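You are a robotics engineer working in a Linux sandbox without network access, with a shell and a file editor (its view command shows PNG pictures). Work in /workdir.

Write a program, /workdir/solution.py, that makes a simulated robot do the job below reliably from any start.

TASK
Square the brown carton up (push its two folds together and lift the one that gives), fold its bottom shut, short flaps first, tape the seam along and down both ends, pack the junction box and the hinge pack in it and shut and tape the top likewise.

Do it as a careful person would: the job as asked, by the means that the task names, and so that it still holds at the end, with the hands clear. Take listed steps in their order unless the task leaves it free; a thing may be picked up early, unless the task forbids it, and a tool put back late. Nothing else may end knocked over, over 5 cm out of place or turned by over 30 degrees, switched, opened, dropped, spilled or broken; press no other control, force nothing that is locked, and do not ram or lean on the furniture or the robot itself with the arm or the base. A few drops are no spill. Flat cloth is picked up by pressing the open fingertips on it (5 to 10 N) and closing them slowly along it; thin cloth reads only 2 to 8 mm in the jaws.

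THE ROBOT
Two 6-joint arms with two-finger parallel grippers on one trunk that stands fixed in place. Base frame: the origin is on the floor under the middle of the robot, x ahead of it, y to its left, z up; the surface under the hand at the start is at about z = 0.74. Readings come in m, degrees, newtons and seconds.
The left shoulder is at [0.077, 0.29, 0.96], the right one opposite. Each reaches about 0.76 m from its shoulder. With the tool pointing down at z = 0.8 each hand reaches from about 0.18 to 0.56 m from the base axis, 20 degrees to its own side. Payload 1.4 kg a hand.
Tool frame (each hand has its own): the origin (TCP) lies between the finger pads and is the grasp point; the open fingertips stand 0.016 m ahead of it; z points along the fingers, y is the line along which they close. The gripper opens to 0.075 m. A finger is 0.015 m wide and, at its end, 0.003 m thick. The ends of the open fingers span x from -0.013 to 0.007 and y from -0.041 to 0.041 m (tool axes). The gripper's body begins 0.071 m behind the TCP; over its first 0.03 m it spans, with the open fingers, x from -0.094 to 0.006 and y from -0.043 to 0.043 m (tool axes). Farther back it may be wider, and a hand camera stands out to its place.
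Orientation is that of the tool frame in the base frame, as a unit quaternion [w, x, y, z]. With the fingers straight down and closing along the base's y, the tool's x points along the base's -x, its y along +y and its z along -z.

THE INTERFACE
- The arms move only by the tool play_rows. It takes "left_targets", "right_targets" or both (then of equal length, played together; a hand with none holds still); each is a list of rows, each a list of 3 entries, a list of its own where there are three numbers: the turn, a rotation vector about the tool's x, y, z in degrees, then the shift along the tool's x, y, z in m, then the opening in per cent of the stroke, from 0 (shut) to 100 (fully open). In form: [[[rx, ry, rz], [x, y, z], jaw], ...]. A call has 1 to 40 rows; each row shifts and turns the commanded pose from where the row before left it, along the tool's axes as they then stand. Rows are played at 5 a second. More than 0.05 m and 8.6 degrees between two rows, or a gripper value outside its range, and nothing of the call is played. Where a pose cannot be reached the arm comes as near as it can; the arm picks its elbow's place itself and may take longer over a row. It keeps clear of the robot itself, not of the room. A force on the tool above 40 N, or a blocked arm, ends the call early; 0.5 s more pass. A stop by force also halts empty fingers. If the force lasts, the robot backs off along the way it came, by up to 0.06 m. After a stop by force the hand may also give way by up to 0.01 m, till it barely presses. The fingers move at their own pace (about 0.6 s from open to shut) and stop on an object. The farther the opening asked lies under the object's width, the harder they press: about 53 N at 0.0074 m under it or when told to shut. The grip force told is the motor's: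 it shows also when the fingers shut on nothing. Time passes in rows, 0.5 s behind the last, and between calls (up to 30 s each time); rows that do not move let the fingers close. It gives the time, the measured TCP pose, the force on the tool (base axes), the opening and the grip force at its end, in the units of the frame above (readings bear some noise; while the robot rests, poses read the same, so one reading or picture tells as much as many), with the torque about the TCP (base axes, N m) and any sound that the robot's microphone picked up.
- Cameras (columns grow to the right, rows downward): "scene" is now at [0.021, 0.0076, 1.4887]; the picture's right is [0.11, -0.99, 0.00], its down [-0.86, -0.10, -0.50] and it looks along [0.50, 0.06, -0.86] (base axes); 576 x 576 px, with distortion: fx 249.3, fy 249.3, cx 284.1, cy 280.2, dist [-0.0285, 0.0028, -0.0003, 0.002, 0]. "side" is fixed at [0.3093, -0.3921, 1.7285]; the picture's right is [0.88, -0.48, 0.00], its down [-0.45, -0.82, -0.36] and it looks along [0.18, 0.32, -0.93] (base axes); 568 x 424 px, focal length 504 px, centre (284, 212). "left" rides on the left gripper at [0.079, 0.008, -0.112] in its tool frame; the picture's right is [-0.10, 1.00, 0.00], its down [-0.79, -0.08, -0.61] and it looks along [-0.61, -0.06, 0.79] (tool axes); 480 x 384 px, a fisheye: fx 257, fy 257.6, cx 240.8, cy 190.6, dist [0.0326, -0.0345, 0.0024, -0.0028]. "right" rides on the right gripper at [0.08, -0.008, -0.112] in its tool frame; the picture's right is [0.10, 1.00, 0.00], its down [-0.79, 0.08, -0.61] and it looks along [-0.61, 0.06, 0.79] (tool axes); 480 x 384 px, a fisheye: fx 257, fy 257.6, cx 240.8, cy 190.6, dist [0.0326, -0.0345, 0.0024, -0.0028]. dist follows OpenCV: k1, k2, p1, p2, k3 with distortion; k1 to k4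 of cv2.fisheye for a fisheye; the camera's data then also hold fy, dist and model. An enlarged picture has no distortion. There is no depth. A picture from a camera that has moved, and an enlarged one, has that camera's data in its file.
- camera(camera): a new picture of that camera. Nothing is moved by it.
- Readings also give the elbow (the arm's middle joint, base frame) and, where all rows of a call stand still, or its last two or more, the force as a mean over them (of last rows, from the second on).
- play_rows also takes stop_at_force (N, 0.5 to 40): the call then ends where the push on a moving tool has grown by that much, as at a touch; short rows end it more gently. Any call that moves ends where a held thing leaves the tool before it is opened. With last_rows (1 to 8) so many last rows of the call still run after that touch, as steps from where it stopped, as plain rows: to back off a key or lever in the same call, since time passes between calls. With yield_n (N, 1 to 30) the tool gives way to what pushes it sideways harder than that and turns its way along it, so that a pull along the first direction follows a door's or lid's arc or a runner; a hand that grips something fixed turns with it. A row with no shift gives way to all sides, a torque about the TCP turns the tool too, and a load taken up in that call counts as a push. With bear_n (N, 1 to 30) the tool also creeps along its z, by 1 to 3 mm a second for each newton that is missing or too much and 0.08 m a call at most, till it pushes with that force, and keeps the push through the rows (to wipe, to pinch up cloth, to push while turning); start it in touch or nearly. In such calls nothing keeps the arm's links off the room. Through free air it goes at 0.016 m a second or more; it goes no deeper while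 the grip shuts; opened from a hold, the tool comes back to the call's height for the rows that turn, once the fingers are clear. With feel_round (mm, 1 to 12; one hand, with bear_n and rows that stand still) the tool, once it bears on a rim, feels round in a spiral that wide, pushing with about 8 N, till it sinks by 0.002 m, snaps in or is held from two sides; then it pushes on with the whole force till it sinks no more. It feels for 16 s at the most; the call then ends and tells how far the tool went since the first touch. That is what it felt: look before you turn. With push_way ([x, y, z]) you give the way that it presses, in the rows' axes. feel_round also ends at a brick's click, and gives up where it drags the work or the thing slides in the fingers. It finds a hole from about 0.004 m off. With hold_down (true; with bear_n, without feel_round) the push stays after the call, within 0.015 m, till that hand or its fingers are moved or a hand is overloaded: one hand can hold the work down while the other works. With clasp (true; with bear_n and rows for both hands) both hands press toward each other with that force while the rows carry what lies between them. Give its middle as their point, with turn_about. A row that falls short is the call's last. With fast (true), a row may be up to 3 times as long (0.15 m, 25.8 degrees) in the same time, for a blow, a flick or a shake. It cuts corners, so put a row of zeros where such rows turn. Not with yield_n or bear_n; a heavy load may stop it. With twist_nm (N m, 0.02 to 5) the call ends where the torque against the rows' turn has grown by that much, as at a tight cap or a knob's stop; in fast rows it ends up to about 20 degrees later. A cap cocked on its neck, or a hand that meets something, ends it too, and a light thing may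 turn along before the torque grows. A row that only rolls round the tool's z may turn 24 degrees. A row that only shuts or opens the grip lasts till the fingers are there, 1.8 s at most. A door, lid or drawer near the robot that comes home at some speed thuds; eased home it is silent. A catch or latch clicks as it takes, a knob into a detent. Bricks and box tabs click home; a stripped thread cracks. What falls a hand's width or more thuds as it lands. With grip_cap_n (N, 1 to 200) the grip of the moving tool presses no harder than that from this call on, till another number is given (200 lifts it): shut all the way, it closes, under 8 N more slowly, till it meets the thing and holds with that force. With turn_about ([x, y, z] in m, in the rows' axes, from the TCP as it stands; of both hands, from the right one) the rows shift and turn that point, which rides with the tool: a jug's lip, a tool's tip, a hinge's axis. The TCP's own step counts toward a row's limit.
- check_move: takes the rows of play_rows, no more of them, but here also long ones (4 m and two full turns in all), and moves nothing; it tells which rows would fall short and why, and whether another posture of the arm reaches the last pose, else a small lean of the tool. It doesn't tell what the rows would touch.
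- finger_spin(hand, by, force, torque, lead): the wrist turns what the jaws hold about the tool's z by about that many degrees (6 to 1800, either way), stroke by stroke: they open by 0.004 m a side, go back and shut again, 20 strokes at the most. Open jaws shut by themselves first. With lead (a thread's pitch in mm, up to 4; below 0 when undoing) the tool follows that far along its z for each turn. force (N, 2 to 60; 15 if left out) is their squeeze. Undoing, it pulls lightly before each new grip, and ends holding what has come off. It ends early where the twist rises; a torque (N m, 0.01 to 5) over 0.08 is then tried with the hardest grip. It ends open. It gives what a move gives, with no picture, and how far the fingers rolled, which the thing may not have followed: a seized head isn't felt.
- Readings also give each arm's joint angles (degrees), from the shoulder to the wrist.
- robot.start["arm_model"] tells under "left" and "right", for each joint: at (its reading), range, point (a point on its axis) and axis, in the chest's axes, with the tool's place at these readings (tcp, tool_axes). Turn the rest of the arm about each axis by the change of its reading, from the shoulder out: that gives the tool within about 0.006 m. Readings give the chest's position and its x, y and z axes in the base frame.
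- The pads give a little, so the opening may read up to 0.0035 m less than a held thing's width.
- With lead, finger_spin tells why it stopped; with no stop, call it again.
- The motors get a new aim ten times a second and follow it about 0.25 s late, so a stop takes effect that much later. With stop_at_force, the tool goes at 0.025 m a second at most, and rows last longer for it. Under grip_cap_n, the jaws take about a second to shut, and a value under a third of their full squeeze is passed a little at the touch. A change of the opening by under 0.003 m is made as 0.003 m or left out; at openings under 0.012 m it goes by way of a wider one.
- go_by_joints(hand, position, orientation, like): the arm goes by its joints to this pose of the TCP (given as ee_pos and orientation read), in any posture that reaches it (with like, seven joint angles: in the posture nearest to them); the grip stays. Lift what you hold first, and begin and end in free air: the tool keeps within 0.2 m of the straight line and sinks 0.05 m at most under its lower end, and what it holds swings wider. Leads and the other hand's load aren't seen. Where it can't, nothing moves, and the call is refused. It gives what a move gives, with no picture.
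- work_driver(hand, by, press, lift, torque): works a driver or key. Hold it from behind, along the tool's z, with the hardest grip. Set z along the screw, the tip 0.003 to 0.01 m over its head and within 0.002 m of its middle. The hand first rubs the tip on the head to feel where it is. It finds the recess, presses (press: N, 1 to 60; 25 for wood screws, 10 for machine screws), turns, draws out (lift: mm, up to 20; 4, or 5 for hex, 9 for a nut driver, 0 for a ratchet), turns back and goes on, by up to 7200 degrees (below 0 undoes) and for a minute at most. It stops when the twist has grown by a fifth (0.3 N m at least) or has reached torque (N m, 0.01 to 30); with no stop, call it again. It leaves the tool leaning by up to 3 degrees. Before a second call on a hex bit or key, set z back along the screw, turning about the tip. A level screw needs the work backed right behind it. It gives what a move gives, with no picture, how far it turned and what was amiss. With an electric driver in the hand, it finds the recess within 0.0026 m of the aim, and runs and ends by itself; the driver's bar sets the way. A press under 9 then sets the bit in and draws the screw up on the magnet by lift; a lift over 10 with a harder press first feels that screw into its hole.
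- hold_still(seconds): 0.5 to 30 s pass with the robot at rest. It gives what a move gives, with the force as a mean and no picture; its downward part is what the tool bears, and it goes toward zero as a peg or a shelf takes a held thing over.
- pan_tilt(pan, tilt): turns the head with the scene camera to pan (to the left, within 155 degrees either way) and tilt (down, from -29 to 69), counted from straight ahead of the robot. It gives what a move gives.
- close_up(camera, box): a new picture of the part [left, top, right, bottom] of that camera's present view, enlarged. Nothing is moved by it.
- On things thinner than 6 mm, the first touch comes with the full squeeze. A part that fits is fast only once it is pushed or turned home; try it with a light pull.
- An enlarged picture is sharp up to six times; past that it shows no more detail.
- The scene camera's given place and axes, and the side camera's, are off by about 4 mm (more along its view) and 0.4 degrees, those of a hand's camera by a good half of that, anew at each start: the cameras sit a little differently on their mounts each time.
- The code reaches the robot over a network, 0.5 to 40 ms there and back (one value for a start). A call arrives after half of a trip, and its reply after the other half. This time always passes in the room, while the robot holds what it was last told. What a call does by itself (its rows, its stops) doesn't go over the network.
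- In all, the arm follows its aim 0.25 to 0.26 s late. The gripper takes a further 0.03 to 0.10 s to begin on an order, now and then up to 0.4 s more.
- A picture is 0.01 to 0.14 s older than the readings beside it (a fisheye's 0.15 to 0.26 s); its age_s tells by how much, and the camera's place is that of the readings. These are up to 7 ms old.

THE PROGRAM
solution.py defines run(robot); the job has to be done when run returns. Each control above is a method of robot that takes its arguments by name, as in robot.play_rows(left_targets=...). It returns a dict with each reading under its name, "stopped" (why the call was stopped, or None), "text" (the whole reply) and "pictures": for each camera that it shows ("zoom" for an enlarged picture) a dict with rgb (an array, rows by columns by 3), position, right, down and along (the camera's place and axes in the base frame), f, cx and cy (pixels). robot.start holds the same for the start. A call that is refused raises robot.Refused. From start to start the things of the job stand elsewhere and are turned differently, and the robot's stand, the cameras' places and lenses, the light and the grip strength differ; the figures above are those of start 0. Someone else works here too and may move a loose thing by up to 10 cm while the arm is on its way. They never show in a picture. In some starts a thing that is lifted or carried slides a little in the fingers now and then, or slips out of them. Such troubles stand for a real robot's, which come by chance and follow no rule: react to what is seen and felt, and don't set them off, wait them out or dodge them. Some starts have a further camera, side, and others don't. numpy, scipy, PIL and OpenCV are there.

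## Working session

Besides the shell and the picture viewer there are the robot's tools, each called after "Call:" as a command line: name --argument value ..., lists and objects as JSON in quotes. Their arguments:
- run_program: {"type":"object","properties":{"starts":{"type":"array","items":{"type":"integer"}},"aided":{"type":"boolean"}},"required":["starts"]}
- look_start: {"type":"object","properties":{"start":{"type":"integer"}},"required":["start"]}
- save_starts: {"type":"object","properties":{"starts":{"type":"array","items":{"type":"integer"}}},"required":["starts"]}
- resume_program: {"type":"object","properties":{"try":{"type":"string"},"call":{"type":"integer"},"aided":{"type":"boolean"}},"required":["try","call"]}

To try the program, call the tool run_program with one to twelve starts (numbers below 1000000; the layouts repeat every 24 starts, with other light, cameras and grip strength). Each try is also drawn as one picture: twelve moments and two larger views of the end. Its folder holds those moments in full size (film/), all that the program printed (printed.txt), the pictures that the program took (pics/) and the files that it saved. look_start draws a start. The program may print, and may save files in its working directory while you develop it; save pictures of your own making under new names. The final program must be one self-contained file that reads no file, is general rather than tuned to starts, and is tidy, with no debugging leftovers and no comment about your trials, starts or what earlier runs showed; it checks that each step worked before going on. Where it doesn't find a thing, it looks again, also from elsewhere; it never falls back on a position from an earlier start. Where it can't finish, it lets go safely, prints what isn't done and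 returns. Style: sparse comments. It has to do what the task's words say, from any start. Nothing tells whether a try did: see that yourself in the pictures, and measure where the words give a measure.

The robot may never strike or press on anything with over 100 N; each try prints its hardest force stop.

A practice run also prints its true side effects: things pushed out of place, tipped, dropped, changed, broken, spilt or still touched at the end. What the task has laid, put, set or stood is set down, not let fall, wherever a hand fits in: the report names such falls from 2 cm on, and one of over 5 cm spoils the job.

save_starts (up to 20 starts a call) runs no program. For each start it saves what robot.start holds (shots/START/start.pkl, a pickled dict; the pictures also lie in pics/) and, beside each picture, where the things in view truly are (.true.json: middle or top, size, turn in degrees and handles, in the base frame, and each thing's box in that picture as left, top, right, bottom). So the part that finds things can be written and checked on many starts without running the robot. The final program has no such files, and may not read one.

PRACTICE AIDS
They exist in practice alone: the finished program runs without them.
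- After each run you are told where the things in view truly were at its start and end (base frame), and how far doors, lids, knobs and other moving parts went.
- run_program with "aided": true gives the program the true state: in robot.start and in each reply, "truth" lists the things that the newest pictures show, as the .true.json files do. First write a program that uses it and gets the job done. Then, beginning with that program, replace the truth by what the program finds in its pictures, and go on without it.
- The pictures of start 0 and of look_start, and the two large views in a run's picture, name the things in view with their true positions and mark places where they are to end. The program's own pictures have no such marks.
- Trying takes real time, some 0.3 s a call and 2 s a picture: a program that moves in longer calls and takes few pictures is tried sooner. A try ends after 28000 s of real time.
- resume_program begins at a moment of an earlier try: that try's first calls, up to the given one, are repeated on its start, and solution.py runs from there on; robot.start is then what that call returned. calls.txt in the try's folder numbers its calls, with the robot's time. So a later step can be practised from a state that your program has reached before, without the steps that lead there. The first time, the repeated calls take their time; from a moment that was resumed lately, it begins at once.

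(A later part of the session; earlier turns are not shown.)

```bash
cd /workdir && wc src/*.py && cat src/job.py src/work.py src/dev.py exp/e59.py
```

```text
   132    757   6208 src/bot.py
    30    223   1241 src/box.py
   251   1436  12096 src/dev.py
   225   1477  10347 src/eye.py
   117    964   7442 src/goods.py
   179   1388  11115 src/job.py
   149    703   4484 src/kin.py
    78    447   3553 src/move.py
   105    727   4757 src/plan.py
   187   1332  10981 src/shut.py
   166   1318  10767 src/square.py
   161    998   8304 src/tape.py
   164   1414  10510 src/turn.py
    31    149   1350 src/work.py
  1975  13333 103155 total


SIGN = {"left": 1, "right": -1}
PARK = {"left": pose((0.2, 0.47, 1.0), down(50, 10)), "right": pose((0.12, -0.5, 1.0), down(-70, 10))}
SURVEY = ((0.44, 0.12, -0.28, 0.92, 0, 15, 0), (0.33, 0.12, -0.22, 0.97, -20, 30, -20), (0.36, 0.3, -0.48, 0.9, -50, 20, -50),
          (0.48, 0.28, -0.44, 0.88, -85, 5, -85), (0.5, 0.24, -0.2, 0.95, -60, 45, -10), (0.44, 0.2, -0.08, 0.9, -95, 35, -80),
          (0.5, 0.14, -0.12, 0.88, -25, 40, -30), (0.42, -0.04, -0.34, 0.9, -10, 45, -75), (0.42, 0.07, -0.33, 0.9, 55, 20, -20),
          (0.46, 0.26, -0.42, 0.85, -85, 52, -5))
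GOODS = {"hinge pack": vec(0.085, 0.05, 0.034) / 2, "junction box": vec(0.102, 0.054, 0.042) / 2}
WHOLE = vec(0.52, -0.1, 0.74), 1.2
GUN_HEIGHT = 0.029
GUN_RED = [np.r_[CUBE * (0.0625, 0.012, 0.01), CUBE * (0.0625, 0.007, 0.015)] + X * 0.002,
           np.column_stack([*arc(0.036, np.arange(0, 360, 15)), np.zeros(24)]) + (0.126, 0.027, 0.025)]


def planar(x, z):
    return pose((x[0], x[1], z), rot(Z, x[2]))


def corners(solids):
    return [at(P, CUBE * half) for P, half in solids]


class Job:
    def __init__(self, bot):
        self.bot, self.robot = bot, bot.robot
        self.z, self.things = 0.74, {}

    def move(self, jaws=None, rest=0, **goals):
        self.bot.play(**{s: self.bot.swing(s, T) for s, T in goals.items()}, jaws=jaws, rest=rest)

    def zoom(self, point, size):
        u, v = project(self.scene, point)
        half = size / 2 * self.scene["f"] / ((point - self.scene["position"]) @ self.scene["along"])
        box = np.clip([u - half, v - half, u + half, v + half], 0, self.pixels).round().astype(int).tolist()
        cam = self.robot.close_up(camera="scene", box=box)["pictures"]["zoom"]
        return placed({k: cam[k] for k in ("rgb", "f", "cx", "cy")}, view(self.scene))

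    def look(self, point, size):
        """An enlarged picture with masks of what stands on the bench in it."""
        cam = self.zoom(point, size)
        clear = 1 - cover(cam, corners([self.leaflet]))
        bench = cover(cam, [at(self.bench, (CUBE + (1, -1, 0)) * (0.3, 0.57, 0) + (0.005, -0.005, 0))])
        bench &= 1 - cover(cam, [part for s in SIDES for part in limbs(s, self.bot.hand(s), self.bot.opening(s))])
        return dict(cam, shade=shade(cam["rgb"]), bench=bench, **{k: mask * clear for k, mask in kinds(cam["rgb"], self.wood).items()})

    def glance(self, side):
        mount, wood = self.eyes[side]
        cam = placed(dict(self.robot.camera(camera=side)["pictures"][side].items()), self.bot.hand(side) @ mount)
        return dict(cam, **kinds(cam["rgb"], wood))

    def chart(self, top):
        """Finds the bench's near left corner and the leaflet in the top view; gives where the bench is bare."""
        self.wood = commonest(tint(top[200:480, 300:900]))
        stuff = kinds(top, self.wood)
        front = front_edge(top, stuff, vec(0.55, -0.15, self.z))
        x, y, _ = np.moveaxis(at(inv(front), grid(self.z)), -1, 0)
        wooden = np.histogram(y, np.arange(0, 1, 0.005), weights=(1 - stuff["grey"] - stuff["blue"]) * (abs(x - 0.25) < 0.25))[0]
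        end = 0.005 * np.argmax(wooden < 0.35 * wooden.max())
        self.bench, y = front @ pose(Y * end), y - end
        paper = cv2.morphologyEx(np.uint8(stuff["grey"] * (x > 0.2) * (x < 0.62) * (y < -0.02) * (y > -1.1)), cv2.MORPH_OPEN, np.ones((5, 5)))
        outline = max(cv2.findContours(paper, cv2.RETR_EXTERNAL, cv2.CHAIN_APPROX_SIMPLE)[0], key=cv2.contourArea)
        ring = [grid(self.z)[i, j] for (j, i), in cv2.approxPolyDP(cv2.convexHull(outline), 6, True)]
        a, b = max(zip(ring, np.roll(ring, -1, 0)), key=lambda edge: edge[1][1] - edge[0][1])
        self.foot = pose((a + b) / 2, rot(Z, heading(b - a) - 90))
        self.leaflet = self.foot @ pose(R=rot(Y, 27)) @ pose((0.008, 0, 0.148)), vec(0.012, np.linalg.norm(b - a) / 2 + 0.005, 0.155)
        return (stuff["wood"] > 0) & (x > 0) & (y < 0)

    def survey(self):
        bot = self.bot
        self.move(**PARK)
        self.robot.pan_tilt(pan=-10, tilt=58)
        self.scene = dict(self.robot.camera(camera="scene")["pictures"]["scene"].items())
        self.pixels = len(self.scene["rgb"])
        cams = [self.scene] + [self.zoom(vec(0.52, y, self.z), 0.55) for y in (0.2, -0.48, -0.14)]
        top = mosaic(cams, self.z)
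        bare = cv2.medianBlur(np.uint8(self.chart(top)), 9) > 0
        shots, slips = [], {s: [] for s in SIDES}
        for x, *ys, z, yaw, lean, toward in SURVEY:
            goals = {s: pose((x, y, z), down(SIGN[s] * yaw, lean, SIGN[s] * toward)) for s, y in zip(SIDES, ys)}
            near = max(0.05 - clearance(s, T, [self.leaflet], 0.075, bot.cargo[s]) for s, T in goals.items())
            self.move(rest=1, **{s: shifted(T, -X * max(near, 0) * 1.3) for s, T in goals.items()})
            for s in SIDES:
                cam = dict(self.robot.camera(camera=s)["pictures"][s].items())
                q, mount = ik(s, bot.read(s))[0], inv(bot.read(s)) @ view(cam)
                guess = placed(cam, fk(s, q + np.mean(slips[s] or [0], 0)) @ mount)
                found = locate(guess, top, self.z, bare, (30 if slips[s] else 80, 8, 3))
                if found:
                    shots.append((s, q, mount, cam, *found[1:]))
                    slips[s].append(ik(s, view(found[0]) @ inv(mount))[0] - q)
        if min(map(len, slips.values())) < 3:
            raise Halt("the hand cameras do not make out the bench")
        doubt = [max(1, np.linalg.norm(logm(fk(s, np.mean(slips[s], 0))[:3, :3] @ FLANGE.T)) / 0.055) for s in SIDES]
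        self.scene, self.z, bot.errors = calibrate(self.scene, self.z, shots, doubt)
        self.chart(mosaic([placed(cam, view(self.scene)) for cam in cams], self.z))
        self.scene.pop("rgb")
        SLIP.update({s: arm[:6] for s, arm in bot.errors.items()})
        print("calib", [len(s[4]) for s in shots], np.round(doubt, 1), "z", round(self.z, 4), [np.degrees(a[:6]).round(1) for a in bot.errors.values()]); self.shots = shots if hasattr(bot, "fake") else None
        bot.cmd = {s: bot.hand(s) for s in SIDES}
        self.eyes = {s: (nudged(mount, bot.errors[s][18:]), np.median(tint(cam["rgb"])[tuple(np.int32(pixels).T[::-1])], 0))
                     for s, _, mount, cam, _, pixels in shots[::-1]}
        self.move(**PARK)
        cam = self.look(*WHOLE)
        self.G = self.find_gun(cam)[1]
        self.carton = self.find_flat(self.look(self.find_flat(cam)[:3, 3] - Z * 0.07, 0.5)), 2, np.zeros(8)
        for name in GOODS:
            self.things[name] = self.find_good(cam, name)[1:]
            self.good(name)
        self.gun_place = self.gun()

    def find_flat(self, cam):
        shapes = corners((pose(Z * (SHORT / 2 + BOARD)) @ P, half) for P, half in boards(2, np.zeros(8)))
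        weight = cam["card"] - cam["wood"]
        _, x = seek(cam, lambda x: covered(cam, at(planar(x, self.z), shapes), weight), cam["card"], Z * self.z, 0.25, range(-180, 0, 15))
        slots = np.array([(-0.03, v, 0.011) for v in np.r_[0.055:0.11:0.005, -0.11:-0.055:0.005]])
        light = lambda x: np.min([sample(cam, at(planar(x, self.z), slots + X * u)[None])[0].mean() for u in np.arange(-0.004, 0.0041, 0.001)])
        return planar(min(x, x + (0, 0, 180), key=light), self.z + SHORT / 2 + BOARD)

    def find_good(self, cam, name):
        """The junction box is a mirror: only its top differs from the bench."""
        others = cover(cam, corners((P, half + 0.002) for n, (P, half) in self.things.items() if n != name))
        pale, best = (cam["grey"] + cam["blue"]) * cam["bench"] * (1 - others), (0,)
        weight = pale - cam["wood"] - cam["card"] + (cam["blue"] if name == "hinge pack" else 0)
        for half in (GOODS[name], GOODS[name][[0, 2, 1]]):
            def score(x):
                box = at(planar(x, self.z + half[2]), CUBE * half)
                return cv2.mean(weight, cover(cam, [box if name == "hinge pack" else box[1::2]]))[0] + contrast(cam, box[[1, 3, 7, 5, 1]])
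            value, x = seek(cam, score, pale * cam["blue"] if name == "hinge pack" else pale, Z * (self.z + 1.6 * half[2]), 0.07, range(0, 180, 15), 3)
            if value > best[0]:
                best = value, planar(x, self.z + half[2]), half
        return best

    def find_gun(self, cam):
        weight = cam["red"] - cam["wood"] - cam["tape"] - cam["card"]
        score = lambda x: covered(cam, [at(planar(x, self.z + GUN_HEIGHT), s) for s in GUN_RED], weight)
        value, x = seek(cam, score, cam["red"], vec(0.07, 0.012, self.z + 0.045), 0.2, range(-180, 180, 15))
        return value / max(cam["red"].sum(), 500), planar(x, self.z + GUN_HEIGHT)

    def find_carton(self, cam, K, angle, flaps):
        weight, posture = cam["card"] - cam["wood"], pose(Z * K[2, 3], K[:3, :3])
        shapes = at(posture, corners(boards(angle, flaps)))
        score = lambda x, shapes: covered(cam, at(planar(x, 0), shapes), weight) / cam["f"] ** 2
        _, x = seek(cam, lambda x: score(x, shapes), cam["card"], shapes.mean((0, 1)), 0.22, range(-36, 37, 12))
        x = climb(lambda x: score(x, at(posture, corners(boards(x[3], flaps)))), np.r_[x, angle], vec(0.004, 0.004, 2, 4))[1]
        mask = cover(cam, at(planar(x, 0) @ posture, corners(boards(x[3], flaps))))
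        seen = (cam["card"] * mask).sum()
        return (seen - (cam["wood"] * mask).sum()) / max((cam["card"] * (cam["bench"] | mask)).sum(), 0.4 * mask.sum(), 1), planar(x, 0) @ posture, x[3], flaps

    def search(self, name, find, point, size, enough):
        """Looks where the thing was, and failing that over the whole bench with the arms drawn aside."""
        found = find(self.look(point, size))
        if found[0] < enough or np.linalg.norm(found[1][:2, 3] - point[:2]) > size / 4:
            print("!! again", name, found[0])
            if found[0] < enough:
                self.stand_back()
                found = find(self.look(*WHOLE))
            found = find(self.look(found[1][:3, 3], size * 1.2))
            if found[0] < enough * 0.8:
                raise Halt(f"the {name} is not to be seen")
        if found[0] < enough * 1.1: print(f"<{name} {found[0]:.2f}>", end=" ")
        return found[1:]

    def good(self, name):
        self.things[name] = self.search(name, lambda cam: self.find_good(cam, name), self.things[name][0][:3, 3], 0.32, 1.35)
        return self.things[name]

    def gun(self):
        self.G, = self.search("tape gun", self.find_gun, at(self.G, X * 0.06), 0.45, 0.75)
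        return self.G

    def see(self, *beliefs):
        """The carton's pose, the angle of its walls and those of its flaps, in whichever believed posture fits best."""
        beliefs = beliefs or [self.carton]
        find = lambda cam: max((self.find_carton(cam, *belief) for belief in beliefs), key=lambda found: found[0])
        K, angle, flaps = self.search("carton", find, beliefs[0][0][:3, 3], 0.46, 0.85)
        if K[1, 0] > 0 and K[2, 1] > 0.7:
            K, flaps = K @ pose((0, 0, arc(SHORT, angle)[1] - SHORT), rot(Y, 180)), flaps[[2, 3, 0, 1, 6, 7, 4, 5]]
        self.carton = K, angle, flaps
        return self.carton


class Work(Taper):
    """The steps of the job."""

    def choose_spot(self, gap):
        """Where the carton is to stand: in good reach of both hands, with room to turn it and to lay it down to the right."""
        spots = grid(self.z)[200:440:4, 480:880:8].reshape(-1, 3)
        lacks = (0.11 - at(inv(self.bench), spots)[:, 0], gap - distance(spots, [self.leaflet]), 0.115 - distance(spots - Y * 0.14, self.fixtures()[1:]))
        return spots[np.argmin(np.linalg.norm((spots[:, :2] - (0.475, -0.04)) / (0.03, 0.06), axis=1) + (np.maximum(lacks, 0) ** 2).sum(0) / 0.012 ** 2)]

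    def prepare(self):
        self.survey()
        self.spot, self.site = self.choose_spot(0.19), self.choose_spot(0.155); print("spot", self.spot, self.site)

    def shut_bottom(self):
        self.stand(self.site + X * 0.01, (-106, -98))
        self.seal()

    def turn_over(self):
        self.lay_down()
        self.stand(self.site, (-55, -45, -35))

    def fill(self):
        self.pack("hinge pack", -1)
        self.pack("junction box", 1)
        self.drag = 2.0

    def steps(self):
        return [("find the things", self.prepare), ("square the carton", self.square), ("shut and tape the bottom", self.shut_bottom),
                ("turn the carton over", self.turn_over), ("pack the goods", self.fill), ("shut and tape the top", self.seal)]


import copy, pickle, time, os, json
np.set_printoptions(precision=4, suppress=True, linewidth=200)


class Counter:
    def __init__(self, robot, n):
        self._r, self.n, self.start, self.Refused = robot, n, robot.start, robot.Refused

    def __getattr__(self, name):
        f = getattr(self._r, name)
        def call(**k):
            self.n += 1
            if self.n > globals().get("CAP", 1300): raise RuntimeError("cap")
            return f(**k)
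        return call


class Dev(Bot):
    job = None

    def __init__(self, robot):
        st = globals().get("RESUME")
        Bot.__init__(self, Counter(robot, st["n"] if st else 0))
        self.log, self.truth, self.cams = [], {}, {}
        if st:
            self.cmd = {s: np.array(v) for s, v in st["cmd"].items()}
            self.sent = {s: np.array(v) for s, v in st["sent"].items()}
            self.drag = {s: np.array(v) for s, v in st["drag"].items()}
            self.jaw = st["jaw"]
            self.truth = st["truth"]
            self.errors, self.load = {s: np.r_[v, np.zeros(12)][:18] for s, v in st["offset"].items()}, st["load"]
        self.note(robot.start); SLIP.update({s: a[:6] for s, a in self.errors.items()})

    def note(self, r):
        self.fresh = set()
        for t in r.get("truth", []) or []:
            n = t["name"].replace("brown carton ", "")
            self.truth[n] = t
            self.fresh.add(n)

    def after(self):
        self.note(self.last)
        self.log.append(dict(n=self.robot.n, offset=dict(self.errors), load=dict(self.load), job=copy.deepcopy({k: v for k, v in vars(self.job).items() if k not in ("bot", "robot", "top")}) if self.job else None, cmd={s: T.tolist() for s, T in self.cmd.items()}, sent={s: T.tolist() for s, T in self.sent.items()}, drag={s: T.tolist() for s, T in self.drag.items()}, jaw=dict(self.jaw), truth=dict(self.truth), fresh=list(self.fresh),
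                             r={k: v for k, v in self.last.items() if k not in ("pictures", "truth")}))
        pickle.dump(self.log, open("log.pkl", "wb"))
        extra = [l for l in self.last["text"].split("\n") if not re.match(r"(left|right)[_ ](ee_pos|orientation|force|mean force|torque|opening|finger_force|joint|elbow)|chest|head|clock|stopped in|stops so far", l)]
        if extra:
            print(*[e.replace("heard: ", "*") for e in extra], end=" ")

    def show(self, tag, *sides):
        print(f"[{self.robot.n}] {tag}", end="")
        for s in sides:
            M, C = self.hand(s), self.cmd[s]
            print(f" {s[0].upper()}: p", M[:3, 3].round(3), "dp", ((M[:3, 3] - C[:3, 3]) * 1000).round(0).astype(int),
                  "F", self.force(s).round(0).astype(int), "op", round(self.opening(s) * 1000, 1), end="")
        print()

    def carton(self):
        T = self.truth
        f = lambda n: (("%d" if n in self.fresh else "(%d)") % T[n]["now"]) if n in T else "?"
        c = T.get("inside", {})
        print("     walls", f("left wall"), f("right wall"), f("back wall"), "| bot LRFB", *[f(s + " bottom flap") for s in ("left", "right", "front", "back")],
              "| top", *[f(s + " top flap") for s in ("left", "right", "front", "back")], "|", c.get("top"), c.get("yaw"),
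              *([T["brown carton"]["centre"], T["brown carton"]["tilt"]] if "brown carton" in self.fresh else []))

    def zoom(self, cam, P, size):
        if cam not in self.cams or cam in SIDES:
            self.cams[cam] = {k: v for k, v in self.robot.camera(camera=cam)["pictures"][cam].items()}
        c = self.cams[cam]
        u = project(c, P)
        h = size / 2 * c["f"] / ((np.asarray(P) - c["position"]) @ c["along"])
        H, W = c["rgb"].shape[:2]
        box = [max(0, u[0] - h), max(0, u[1] - h), min(W, u[0] + h), min(H, u[1] + h)]
        try:
            r = self.robot.close_up(camera=cam, box=[int(round(v)) for v in box])
        except self.robot.Refused as e:
            print("zoom refused", e); return
        self.note(r)
        r["pictures"]["zoom"]["rgb"]
        return r["pictures"]["zoom"]

    def head(self, P):
        d = np.asarray(P) - vec(0, 0, 1.5)
        self.last = self.robot.pan_tilt(pan=float(np.degrees(np.arctan2(d[1], d[0]))), tilt=float(min(68, np.degrees(np.arctan2(-d[2], np.hypot(*d[:2]))))))
        self.cams.pop("scene", None)
        self.after()


def quiet(fn):
    """Sends the prints to out.txt."""
    def run(robot):
        import contextlib, traceback
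        with open("out.txt", "w") as f, contextlib.redirect_stdout(f):
            try:
                fn(robot)
            except Exception:
                traceback.print_exc(file=f)
    return run


def flat(b):
    c=b.truth["inside"]; z=b.truth["junction box"]["foot_top_z"][0]
    return pose([c["top"][0],c["top"][1],z],rot(Z,c["yaw"]))@pose([0,0.0397,0]), c["yaw"]


def gunframe(b):
    g = b.truth["red tape gun"]
    return pose(g["handles"][0], rot(Z, g["yaw"]))


def guntruth(b):
    g = b.truth["red tape gun"]; h = vec(*g["handles"][0]); d = vec(*g["centre"]) - h
    R0 = b.read("right")[:3, :3] @ (b.job.H[:3, :3] if b.job.H is not None else np.array([[0, 0, -1], [0, 1, 0], [1, 0, 0.0]]))
    def err(w):
        R = expm(w) @ R0
        return np.r_[(R @ vec(0.0933, 0.0173, 0) - d) * 10, R[2, 2] - np.cos(np.radians(g["tilt"])), w * 0.02]
    return pose(h, expm(least_squares(err, np.zeros(3)).x) @ R0)


WALLS = ("front", "right", "back", "left")


def cartontruth(b):
    T = b.truth
    th = [T[n]["now"] if n != "back wall" else 180 - T[n]["now"] for n in ("left wall", "right wall", "back wall") if n in b.fresh] or [getattr(b, "th", 2 if "left wall" not in T else T["left wall"]["now"])]
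    b.th = th = th[0]
    names = ["brown carton"] + [w + " wall" for w in WALLS[1:]] + [w + e for e in (" bottom flap", " top flap") for w in WALLS]
    flaps = vec(*[T[n]["now"] if n in T else 0 for n in names[4:]])
    A, B = [], []
    for n, (P, half) in zip(names, boards(th, flaps)):
        if n in b.fresh:
            A.append(P[:3, 3]); B.append(T[n]["centre"])
            if "pivot" in T[n] and "flap" in n:
                A.append(at(P, Y * FLAP / 2 * (1 if "bottom" in n else -1))); B.append(T[n]["pivot"])
    if "inside" in b.fresh:
        A.append(vec(-arc(SHORT / 2, th)[0], -0.0397, 0)); B.append(T["inside"]["top"])
    c = T.get("brown carton") or T["inside"]
    K = T.get("K")
    if K is None:
        K = pose(T["inside"]["top"], rot(Z, c["yaw"])) @ pose(Y * 0.0397)
    if len(A) > 1:
        A, B = np.array(A), np.array(B)
        K = nudged(K, least_squares(lambda d: np.r_[(at(nudged(K, d), A) - B).ravel(), d * 0.002], np.zeros(6)).x)
    T["K"] = K
    return K, th, flaps


class Aided(Work):
    flipped, hybrid = False, True

    def zoom(self, point, size):
        close = self.robot.close_up
        def spy(**k):
            r = close(**k); self.bot.note(r); return r
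        self.robot.close_up = spy
        try: return Work.zoom(self, point, size)
        finally: del self.robot.close_up

    def look(self, point, size):
        global CAM
        CAM = Work.look(self, point, size)
        return CAM

    def see(self, *beliefs):
        beliefs = beliefs or [self.carton]
        K, a, f = Work.see(self, *beliefs)
        if not self.bot.truth:
            print(f"[{self.robot.n}] see", K[:2, 3].round(3), round(heading(K[:3, 0])), round(a), f[4:].round()); return K, a, f
        T, th, g = self.truly()
        pickle.dump(dict(cam={k: v for k, v in CAM.items() if k not in ("shade", *TINTS)}, wood=self.wood, leaflet=self.leaflet, z=self.z, beliefs=beliefs, truth=(T, th, g), fresh=self.bot.fresh), open(f"see{self.robot.n:03}.pkl", "wb"))
        print(re.sub(" +", " ", f"[{self.robot.n}] see {K[:2, 3].round(3)} {heading(K[:3, 0]):.0f} err {((K - T)[:3, 3] * 1000).round().astype(int)} {np.degrees(logm(K[:3, :3] @ T[:3, :3].T)).round().astype(int)} a {a:.0f}/{th:.0f} f {f[4:].round().astype(int)}/{g[4:].round().astype(int)}"))
        if self.hybrid:
            self.carton = K, a, g
        return self.carton

    def truly(self):
        K, a, f = cartontruth(self.bot)
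        alike = [(K, a, f), (K @ pose(R=rot(Z, 180)), 180 - a, f[[4, 7, 6, 5, 0, 3, 2, 1]])]
        alike += [(K @ pose((0, 0, arc(SHORT, a)[1] - SHORT), rot(Y, 180)), a, f[[2, 3, 0, 1, 6, 7, 4, 5]]) for K, a, f in alike]
        return max(alike, key=lambda c: (c[0][:3, :3] * self.carton[0][:3, :3]).sum())


def begin(robot):
    if "RESUMES" in globals():
        globals()["RESUME"] = min(RESUMES, key=lambda e: np.linalg.norm(np.r_[robot.start["left_ee_pos"], robot.start["right_ee_pos"]] - e["r"]))
    b = Dev(robot)
    j = Aided(b)
    b.job = j
    if "RESUME" in globals():
        vars(j).update(RESUME["job"])
    def st(tag, *sides):
        if not b.truth: return print(f"[{b.robot.n}] {tag}", *[f"{b.opening(h) * 1000:.1f}" for h in sides])
        K, th, f = cartontruth(b)
        I = lambda v: ",".join(str(int(round(x))) for x in np.ravel(v))
        now = np.r_[K[:3, 3] * 1000, Rotation.from_matrix(K[:3, :3]).as_euler('ZYX', True), th]
        s = f"{b.robot.n} {tag}"
        if abs(now - getattr(b, "k0", 999)).max() > 2.5: s += f" K{I(now[:3])} ypr{I(now[3:6])} a{I(th)}"; b.k0 = now
        if abs(f - getattr(b, "f0", 999)).max() > 2.5: s += " f" + I(f); b.f0 = f
        for h in sides:
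            s += f" {h[0].upper()}{I(at(inv(K) @ b.hand(h), TIP) * 1000)} F{I(b.force(h))} o{b.opening(h) * 1000:.0f}"
        print(s)
    def snap(size=0.45, cam="side", P=None):
        b.zoom(cam if cam != "side" or "side" in robot.start["pictures"] else "scene", cartontruth(b)[0][:3, 3] if P is None else P, size)
    def gh(j):
        if not b.truth: return
        cams = [j.look(at(b.hand("right") @ j.H, GUN_MIDDLE), 0.45), j.glance("right")]
        D = inv(b.hand("right") @ j.H) @ guntruth(b)
        pickle.dump(dict(cams=[{k: v for k, v in c.items() if k not in ("shade", *TINTS)} for c in cams], woods=[j.wood, j.eyes["right"][1]], hand=b.hand("right"), H=j.H, G=guntruth(b), K=j.carton, T=j.truly()), open(f"gun{b.robot.n:04}.pkl", "wb"))
        print("inhand", ((at(D, ROLLER) - ROLLER) * 1000).round(), np.degrees(logm(D[:3, :3])).round())
    def gt(name, s=None, pad=None):
        if name not in b.truth: return
        t = b.truth[name]; I = lambda v: ",".join(str(int(round(x))) for x in np.ravel(v))
        print(b.robot.n, name, I(vec(*t["centre"]) * 1000) if s else I(at(inv(j.truly()[0]), t["centre"]) * 1000), t["yaw"], t["tilt"], *(["pad", I((at(b.hand(s), pad) - t["centre"]) * 1000), "F", I(b.force(s))] if s else []), "" if name in b.fresh else "stale")
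    globals().update(st=st, snap=snap, gt=gt, gh=gh)
    return b, j
GROL = vec(0.2345, -0.0335, 0)


def GR(h, a):
    x = vec(np.cos(np.radians(a)), 0, -np.sin(np.radians(a))); y = vec(-x[2], 0, x[0])
    return rot(Z, h) @ np.column_stack([x, y, np.cross(x, y)])


def gst(b, tag):
    if not b.truth: return print(b.robot.n, tag)
    G = guntruth(b); K, th, f = cartontruth(b)
    K = b.job.truly()[0]; I = lambda v: " ".join(str(int(round(x))) for x in np.ravel(v))
    print(b.robot.n, tag, "K", I(K[:2, 3] * 1000), I(heading(K[:3, 0])), "roller", I((at(inv(K) @ G, GROL) - Y * HEIGHT) * 1000), "hat", I([np.degrees(np.arctan2(G[0, 2], -G[1, 2])), np.degrees(np.arctan2(-G[2, 0], G[2, 1])), b.truth["red tape gun"]["tilt"]]), "F", I(b.force("right")),
          "" if "red tape gun" in b.fresh else "STALE")



def gs(b, e):
    if not b.truth: return
    G = guntruth(b); K = b.job.truly()[0]; I = lambda v: " ".join(str(int(round(x))) for x in np.ravel(v))
    print("(" + I((at(inv(K) @ G, GROL) - Y * HEIGHT) * 1000), "|", I(e) + ")", end="")



def bare(c):
    return {k: v for k, v in c.items() if k not in ("shade", *TINTS)}


def gv(j, cam, G, x):
    if j.bot.truth: pickle.dump(dict(cam=bare(cam), wood=j.eyes["right"][1], G=G, x=x), open(f"butt{j.robot.n:04}.pkl", "wb"))


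def gd(j, cam, K, u):
    if j.bot.truth: pickle.dump(dict(cam=bare(cam), wood=j.wood, K=K, u=u, true=at(inv(j.truly()[0]) @ guntruth(j.bot), ROLLER) - Y * HEIGHT), open(f"roll{j.robot.n:04}.pkl", "wb"))

def run(robot):
    b,j=begin(robot)
    try:
        for name,step in j.steps():
            step(); print("DONE",name,b.robot.n,round(b.last["clock"]))
        j.stand_back(); j.see()
    except Halt as e: print('HALT',e); j.recover(); j.see()
    finally:
        robot.pan_tilt(pan=120,tilt=0)
```

```bash
cd /workdir && cat src/tape.py src/bot.py
```

```text
NOSE, ROLLER, GUN_MIDDLE = vec(0.246, 0, -0.029), vec(0.2345, -0.0335, 0), vec(0.11, 0.015, 0)
FLEX, GUN_GRIP = 0.09, vec(-0.018, 0, -0.005)


def reared(t):
    return pose(NOSE, rot(Y, 52 * t)) @ pose(-NOSE)


def hoisted(T):
    inward = unit((BASE["right"] - T[:3, 3]) * (1, 1, 0))
    return max((shifted(T, Z * 0.1 + inward * d) for d in (0, 0.03, 0.06)), key=lambda T: min(ik("right", T)[1], 8))


class Taper(Closer):
    """Works the tape gun."""

    H = None

    def gun_way(self, G):
        """The hand's poses as the gun, loosely held, is stood up on its nose."""
        yaw = heading(G[:3, 0])
        first = max(range(0, 45, 5), key=lambda lean: min(ik("right", pose(at(G, GUN_GRIP + Z * h), down(yaw, lean)))[1] for h in (0, 0.08)) - lean / 4)
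        return [pose(at(G @ reared(t), GUN_GRIP), down(yaw, first + (75 - first) * t)) for t in np.linspace(0, 1, 18)]

    def take_gun(self):
        bot = self.bot
        self.travel(self.around(*self.carton), right=PARK["right"])
        laid, G = self.G, self.gun()
        if laid is self.gun_place and np.linalg.norm((G - laid)[:3, 3]) > 0.04:
            self.gun_place = G
        self.travel(self.around(*self.carton), dict(right=80), right=shifted(self.gun_way(G)[0], Z * 0.05))
        cam = self.glance("right")
        butt = np.minimum(GUN_RED[0], (-0.01, 1, 1))
        _, x = climb(lambda x: covered(cam, [at(G, butt + (*x, 0))], 2 * cam["red"] - 1) + 1e4 * -x[0], np.zeros(2), 0.008)
        self.astray = G[:3, :2] @ x; print("astray", (x * 1000).round()); gv(self, cam, G, x)
        if cv2.mean(cam["red"], cover(cam, [at(G, butt) + self.astray]))[0] < 0.6 or np.linalg.norm(x) > 0.03:
            raise Stopped("the gun has been moved")
        G = shifted(G, self.astray)
        way = self.gun_way(G); print("gun", ik("right", np.array(way))[1].min().round())
        bot.go("right", way[0], speed=0.05)
        bot.grip("right", 0, grip_cap_n=15); st("handle", "right")
        if not 0.015 < bot.opening("right") < 0.032:
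            raise Stopped("the handle is not in the hand")
        bot.load["right"] = 2.2, ORIGIN
        for part, cap in ((way[:3], 15), (way[3:11], 5.5), (way[11:], 13)):
            bot.play(right=part, grip_cap_n=cap)
        self.H = inv(way[-1]) @ G @ reared(1)
        cam = self.glance("right")
        share = cv2.mean(cam["red"], cover(cam, [at(bot.hand("right") @ self.H, CUBE * (0.012, 0.005, 0.01) + X * 0.035)]))[0]; print("swung", round(share, 2))
        if share < 0.5:
            self.lower_gun(way)
            raise Stopped("the gun has not swung round")
        bot.grip("right", 0, grip_cap_n=200)
        bot.load["right"] = 3.3, at(self.H, GUN_MIDDLE)
        bot.cargo["right"] = at(self.H, [p + corner * half for p, half in GUN_PARTS[1:] for corner in CUBE])
        bot.go("right", shifted(way[-1], Z * 0.03), hoisted(way[-1])); gst(bot, "lifted")

    def lay_gun(self):
        way = self.gun_way(shifted(self.gun_place, self.astray))
        self.travel(self.around(*self.carton, but="gun"), right=hoisted(way[-1]))
        self.bot.go("right", shifted(way[-1], Z * 0.03))
        self.bot.go("right", way[-1], speed=0.03, rest=1); gst(self.bot, "nose")
        self.lower_gun(way)
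        self.G = self.gun_place

    def tape(self, K):
        """Draws tape from the seam's middle to its right end and down that end."""
        bot, U, V, fix, bias = self.bot, K[:3, 0], K[:3, 2], np.zeros(3), np.zeros(3)
        R = rot(Z, heading(-U) - 5) @ rot(Y, 35) @ rot(X, 90)
        place = lambda u, h: tip(at(K, (u, HEIGHT + h, 0)) + fix - bias, R, ROLLER) @ inv(self.H)

        def lead(u, h, way=ORIGIN, force=0.0, veer=0.0, left=None):
            roller = at(self.H, ROLLER)
            T = pressing("right", shifted(place(u, h), V * veer), way * force, roller)
            bot.play(left=left, right=bot.line("right", T, speed=0.06))
            error = at(bot.hand("right") + FLEX * (place(u, h) - T), roller) + bias - at(K, (u, HEIGHT + h, 0))
            seen = self.find_roller(K, u) if way[2] and u < 0.09 else None
            if seen is not None:
                news = (seen - at(K, (u, HEIGHT, 0)) - error) * (1, 1, 0) * (0.7 if veer else 1)
                bias[:], error = bias + news, error + news * bool(veer) / 2; print(f"<{news @ U * 1000:.0f},{news @ V * 1000:.0f}>", end="")
            elif way[2] and u < 0 and not veer:
                raise Stopped("the roller is not over the seam")
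            fix[:] = np.clip(fix - 0.45 * (error - way * (error @ way)), -0.04, 0.04); gs(bot, error @ K[:3, :3] * 1000)
            return error[2]

        self.travel(self.around(*self.carton, but="gun"), right=place(0.12, 0.07))
        bot.go("right", place(-0.015, 0.04), rest=1); gst(bot, "over")
        lead(-0.01, 0.02)
        lead(-0.01, 0.012, -Z, 2)
        bot.go("right", place(-0.015, 0.018))
        lead(-0.015, 0.012, -Z, 3, -0.005)
        bias[2] = -np.median([lead(u, 0.012, -Z, 7, -0.01) for u in np.linspace(-0.015, 0.094, 9)])
        lead(0.095, 0.012, -Z)
        lead(0.126, 0.012, left=bot.line("left", pressing("left", self.lid_hold(shifted(K, -Z * bias[2]), 0, u=-0.025), -Z * 19)))
        rips = bot.rips
        for _ in range(3):
            lead(0.126, -0.024)
            lead(0.12, -0.024)
            steps = [(-0.024, force) for force in (0, 1.5, 3, 4.5)] + [(-depth, 5) for depth in (0.018, 0.012, 0.01, 0.02, 0.03, 0.04, 0.048, 0.055)]
            if all(h + lead(0.116, h, -U, force) < -0.001 for h, force in steps) and bot.rips > rips + 1:
                break
            bot.go("right", place(0.13, -0.02), place(0.126, 0.012))
        lead(0.116, -0.056, -U)
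        bot.go("right", place(0.135, -0.05), place(0.135, 0.07)); print("tab", bot.rips - rips)
        return bot.rips > rips + 1

    def recover(self):
        if self.H is not None and self.bot.opening("right") > 0.012:
            with suppress(Stopped):
                self.bot.go("right", shifted(self.bot.hand("right"), Z * 0.06))
                self.lay_gun()
        self.H = None
        super().recover()

    def taped(self, start, end):
        """The share of this stretch of the seam on which tape shows."""
        K = self.carton[0]
        cam = self.look(K[:3, 3], 0.36)
        strip = np.array([[(u, HEIGHT, v) for u in np.linspace(start, end, 40)] for v in (-0.007, 0.007)])
        share = sample(cam, at(K, strip), cam["tape"])[0].mean(); print("taped", round(share, 2))
        return share

    def tape_half(self, spot):
        for _ in tries(4, "the tape does not take"):
            self.shut(spot)
            done = False
            with self.guarded():
                self.take_gun()
                done = self.tape(self.carton[0])
                self.lay_gun()
                self.lift_off()
            self.see()
            if self.taped(0.005, 0.095) > 0.8 and done:
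                return

    def seal(self):
        self.tape_half(self.site)
        self.turn(self.spot, 180, 1.5)
        self.tape_half(self.spot)

    def lower_gun(self, way):
        bot = self.bot
        self.H, bot.load["right"], bot.cargo["right"] = None, (1.0, ORIGIN), np.zeros((0, 3))
        bot.grip("right", 0, grip_cap_n=20)
        bot.play(right=way[::-1], rest=1); gst(bot, "laid")
        bot.load["right"] = 0.0, TIP
        bot.grip("right", 70, grip_cap_n=200)
        bot.go("right", shifted(way[0], Z * 0.08))

    def find_roller(self, K, u):
        """Where the roller stands on the lid, by its black round end; None if that does not show."""
        cam = self.zoom(at(K, (u, HEIGHT, 0.01)), 0.2); gd(self, cam, K, u)
        across, along = np.mgrid[-55:56, -45:46]
        lid = at(K, np.dstack([along, 0 * along, across + 12]) / 1000 + (u, HEIGHT, 0))
        radius, quarter = np.hypot(across, along), (along <= 0) & (across >= 0)
        outside, inside = (quarter & (abs(radius - r) < 1.6) for r in (14.5, 10.5))
        match = cv2.filter2D(np.log(sample(cam, lid)[0][..., 0] + 10.0), -1, outside / outside.sum() - inside / inside.sum(), borderType=cv2.BORDER_REPLICATE)
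        ray = lid.reshape(-1, 3)[match.argmax()] - cam["position"]; self.match = match.max()
        return cam["position"] + ray * (1 + 0.012 / ray[2]) + K[:3, :3] @ (0.002, 0, -0.0215) if match.max() > 0.45 else None


SIDES = ("left", "right")


def friction(q):
    weight = 0.92 * np.sin(q[1]) + 0.58 * np.cos(q[1] + q[2] - FORE_BEND) + 0.15 * np.cos(q[1:4].sum())
    return np.radians([0.28, 0.21 + abs(weight), 0.85, 1.0, 0.8, 0.8])


class Halt(Exception):
    """The job cannot go on."""


class Stopped(Halt):
    """A move was cut short."""


def nearest(side, T):
    """T, or where a joint's limit forbids it, the fingertips in their place and the hand turned as little as may be."""
    q, margin = ik(side, T)
    if margin > 0.5:
        return T
    miss = lambda P: np.r_[at(P - T, TIP), 0.03 * logm(P[:3, :3] @ T[:3, :3].T)]
    bounds = LOW + SLIP[side] + 0.01, HIGH + SLIP[side] - 0.01
    fit = least_squares(lambda q: miss(fk(side, q)), np.clip(q, *bounds), bounds=bounds); margin < -5 and print(f"!{side[0]}{margin:.0f}", end=" ")
    if np.linalg.norm(fit.fun) > 0.015:
        raise Stopped("out of reach")
    return fk(side, fit.x)


class Bot:
    def __init__(self, robot):
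        self.robot = robot
        self.last = robot.start
        self.errors = {s: np.zeros(18) for s in SIDES}
        self.cmd = {s: self.hand(s) for s in SIDES}
        self.sent = {s: self.read(s) for s in SIDES}
        self.drag = {s: np.zeros(6) for s in SIDES}
        self.jaw = {s: 100.0 for s in SIDES}
        self.load = {s: (0.0, TIP) for s in SIDES}
        self.cargo = {s: np.zeros((0, 3)) for s in SIDES}
        self.rips = 0

    def read(self, side):
        w, x, y, z = self.last[side + "_orientation"]
        return pose(self.last[side + "_ee_pos"], Rotation.from_quat([x, y, z, w]).as_matrix())

    def hand(self, side):
        return truer(side, ik(side, self.read(side))[0], self.errors[side])

    def opening(self, side):
        return self.last[side + "_opening"]

    def force(self, side):
        return vec(*self.last.get(side + "_mean force", self.last[side + "_force"]))

    def line(self, side, *goals, speed=0.12, spin=35, start=None):
        path, A = [], self.cmd[side] if start is None else start
        for B in goals:
            n = int(np.ceil(max(np.linalg.norm(B[:3, 3] - A[:3, 3]) / (0.2 * speed),
                                np.degrees(np.linalg.norm(logm(A[:3, :3].T @ B[:3, :3]))) / (0.2 * spin), 1)))
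            path += [blend(A, B, (i + 1) / n) for i in range(n)]
            A = B
        return path

    def swing(self, side, B, start=None):
        A = self.cmd[side] if start is None else start
        ends = ik(side, A)[0], ik(side, B)[0]
        path = np.array([fk(side, q) for q in np.linspace(*ends, 9)])
        steps = np.diff(path, axis=0)
        n = int(8 * max(np.linalg.norm(steps[:, :3, 3], axis=1).max() / 0.04, np.linalg.norm(steps[:, :3, :3], axis=(1, 2)).max() / 0.18))
        return [fk(side, q) for q in np.linspace(*ends, n + 2)[1:-1]] + [B]

    def play(self, left=None, right=None, jaws=None, rest=0, **options):
        """Follows the paths, leading each joint by its friction."""
        paths = {s: [nearest(s, T) for T in p] for s, p in zip(SIDES, (left, right)) if p is not None}
        for s, value in (jaws or {}).items():
            self.jaw[s] = float(value)
            paths.setdefault(s, [self.cmd[s]])
        state = {s: (self.cmd[s], self.sent[s], self.drag[s]) for s in paths}
        rows = []
        for i in range(max(map(len, paths.values())) + rest):
            new, parts = {}, 1
            for s, (aim, sent, drag) in state.items():
                T = paths[s][min(i, len(paths[s]) - 1)]
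                q = joints(s, T, self.errors[s])
                drag = np.clip(drag + (q - joints(s, aim, self.errors[s])) / 0.003, -1, 1)
                sag = levers(s, q, self.load[s][1])[:, 2] * self.load[s][0] / STIFF
                new[s] = T, fk(s, np.clip(q + sag + friction(q) * drag, LOW + 0.01, HIGH - 0.01)), drag
                D = inv(sent) @ new[s][1]
                parts = max(parts, int(np.linalg.norm(D[:3, 3]) / 0.049) + 1, int(np.linalg.norm(logm(D[:3, :3])) / 0.148) + 1)
            rows += [{s: (blend(state[s][0], new[s][0], k / parts), blend(state[s][1], new[s][1], k / parts), new[s][2]) for s in paths}
                     for k in range(1, parts + 1)]
            state = new
        for first in range(0, len(rows), 40):
            chunk, args = rows[first:first + 40], {}
            for s in paths:
                sent = [self.sent[s]] + [row[s][1] for row in chunk]
                steps = [inv(P) @ Q for P, Q in zip(sent, sent[1:])]
                args[s + "_targets"] = [[np.degrees(logm(D[:3, :3])).tolist(), D[:3, 3].tolist(), self.jaw[s]] for D in steps]
            self.last = self.robot.play_rows(**args, **options)
            why = self.last["stopped"] or next((v for k, v in self.last.items() if "out of reach" in k), "")
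            self.rips += len(re.findall(r"\brip", self.last["text"]))
            for s in paths:
                self.cmd[s], self.sent[s], self.drag[s] = chunk[-1][s]
            self.after()
            if why:
                print("!! stopped", why[:90])
                for s in SIDES:
                    self.reaim(s)
                raise Stopped(why)

    def reaim(self, side):
        """A stop leaves the arm's aim unknown; this makes it the measured pose."""
        self.cmd[side], self.sent[side], self.drag[side] = self.hand(side), self.read(side), np.zeros(6)
        position, orientation, like = (list(map(float, self.last[side + key])) for key in ("_ee_pos", "_orientation", "_joint angles"))
        with suppress(self.robot.Refused):
            self.last = self.robot.go_by_joints(hand=side, position=position, orientation=orientation, like=like); self.after()

    def after(self):
        pass

    def go(self, side, *goals, jaw=None, speed=0.12, spin=35, **options):
        self.play(**{side: self.line(side, *goals, speed=speed, spin=spin)}, jaws=None if jaw is None else {side: jaw}, **options)

    def grip(self, side, jaw, **options):
        self.play(jaws={side: jaw}, rest=2, **options)

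    def settle(self, rounds=2, **goals):
        for _ in range(rounds):
            self.play(**{s: self.line(s, shifted(self.cmd[s], at(T, TIP) - at(self.hand(s), TIP))) for s, T in goals.items()}, rest=1)
```

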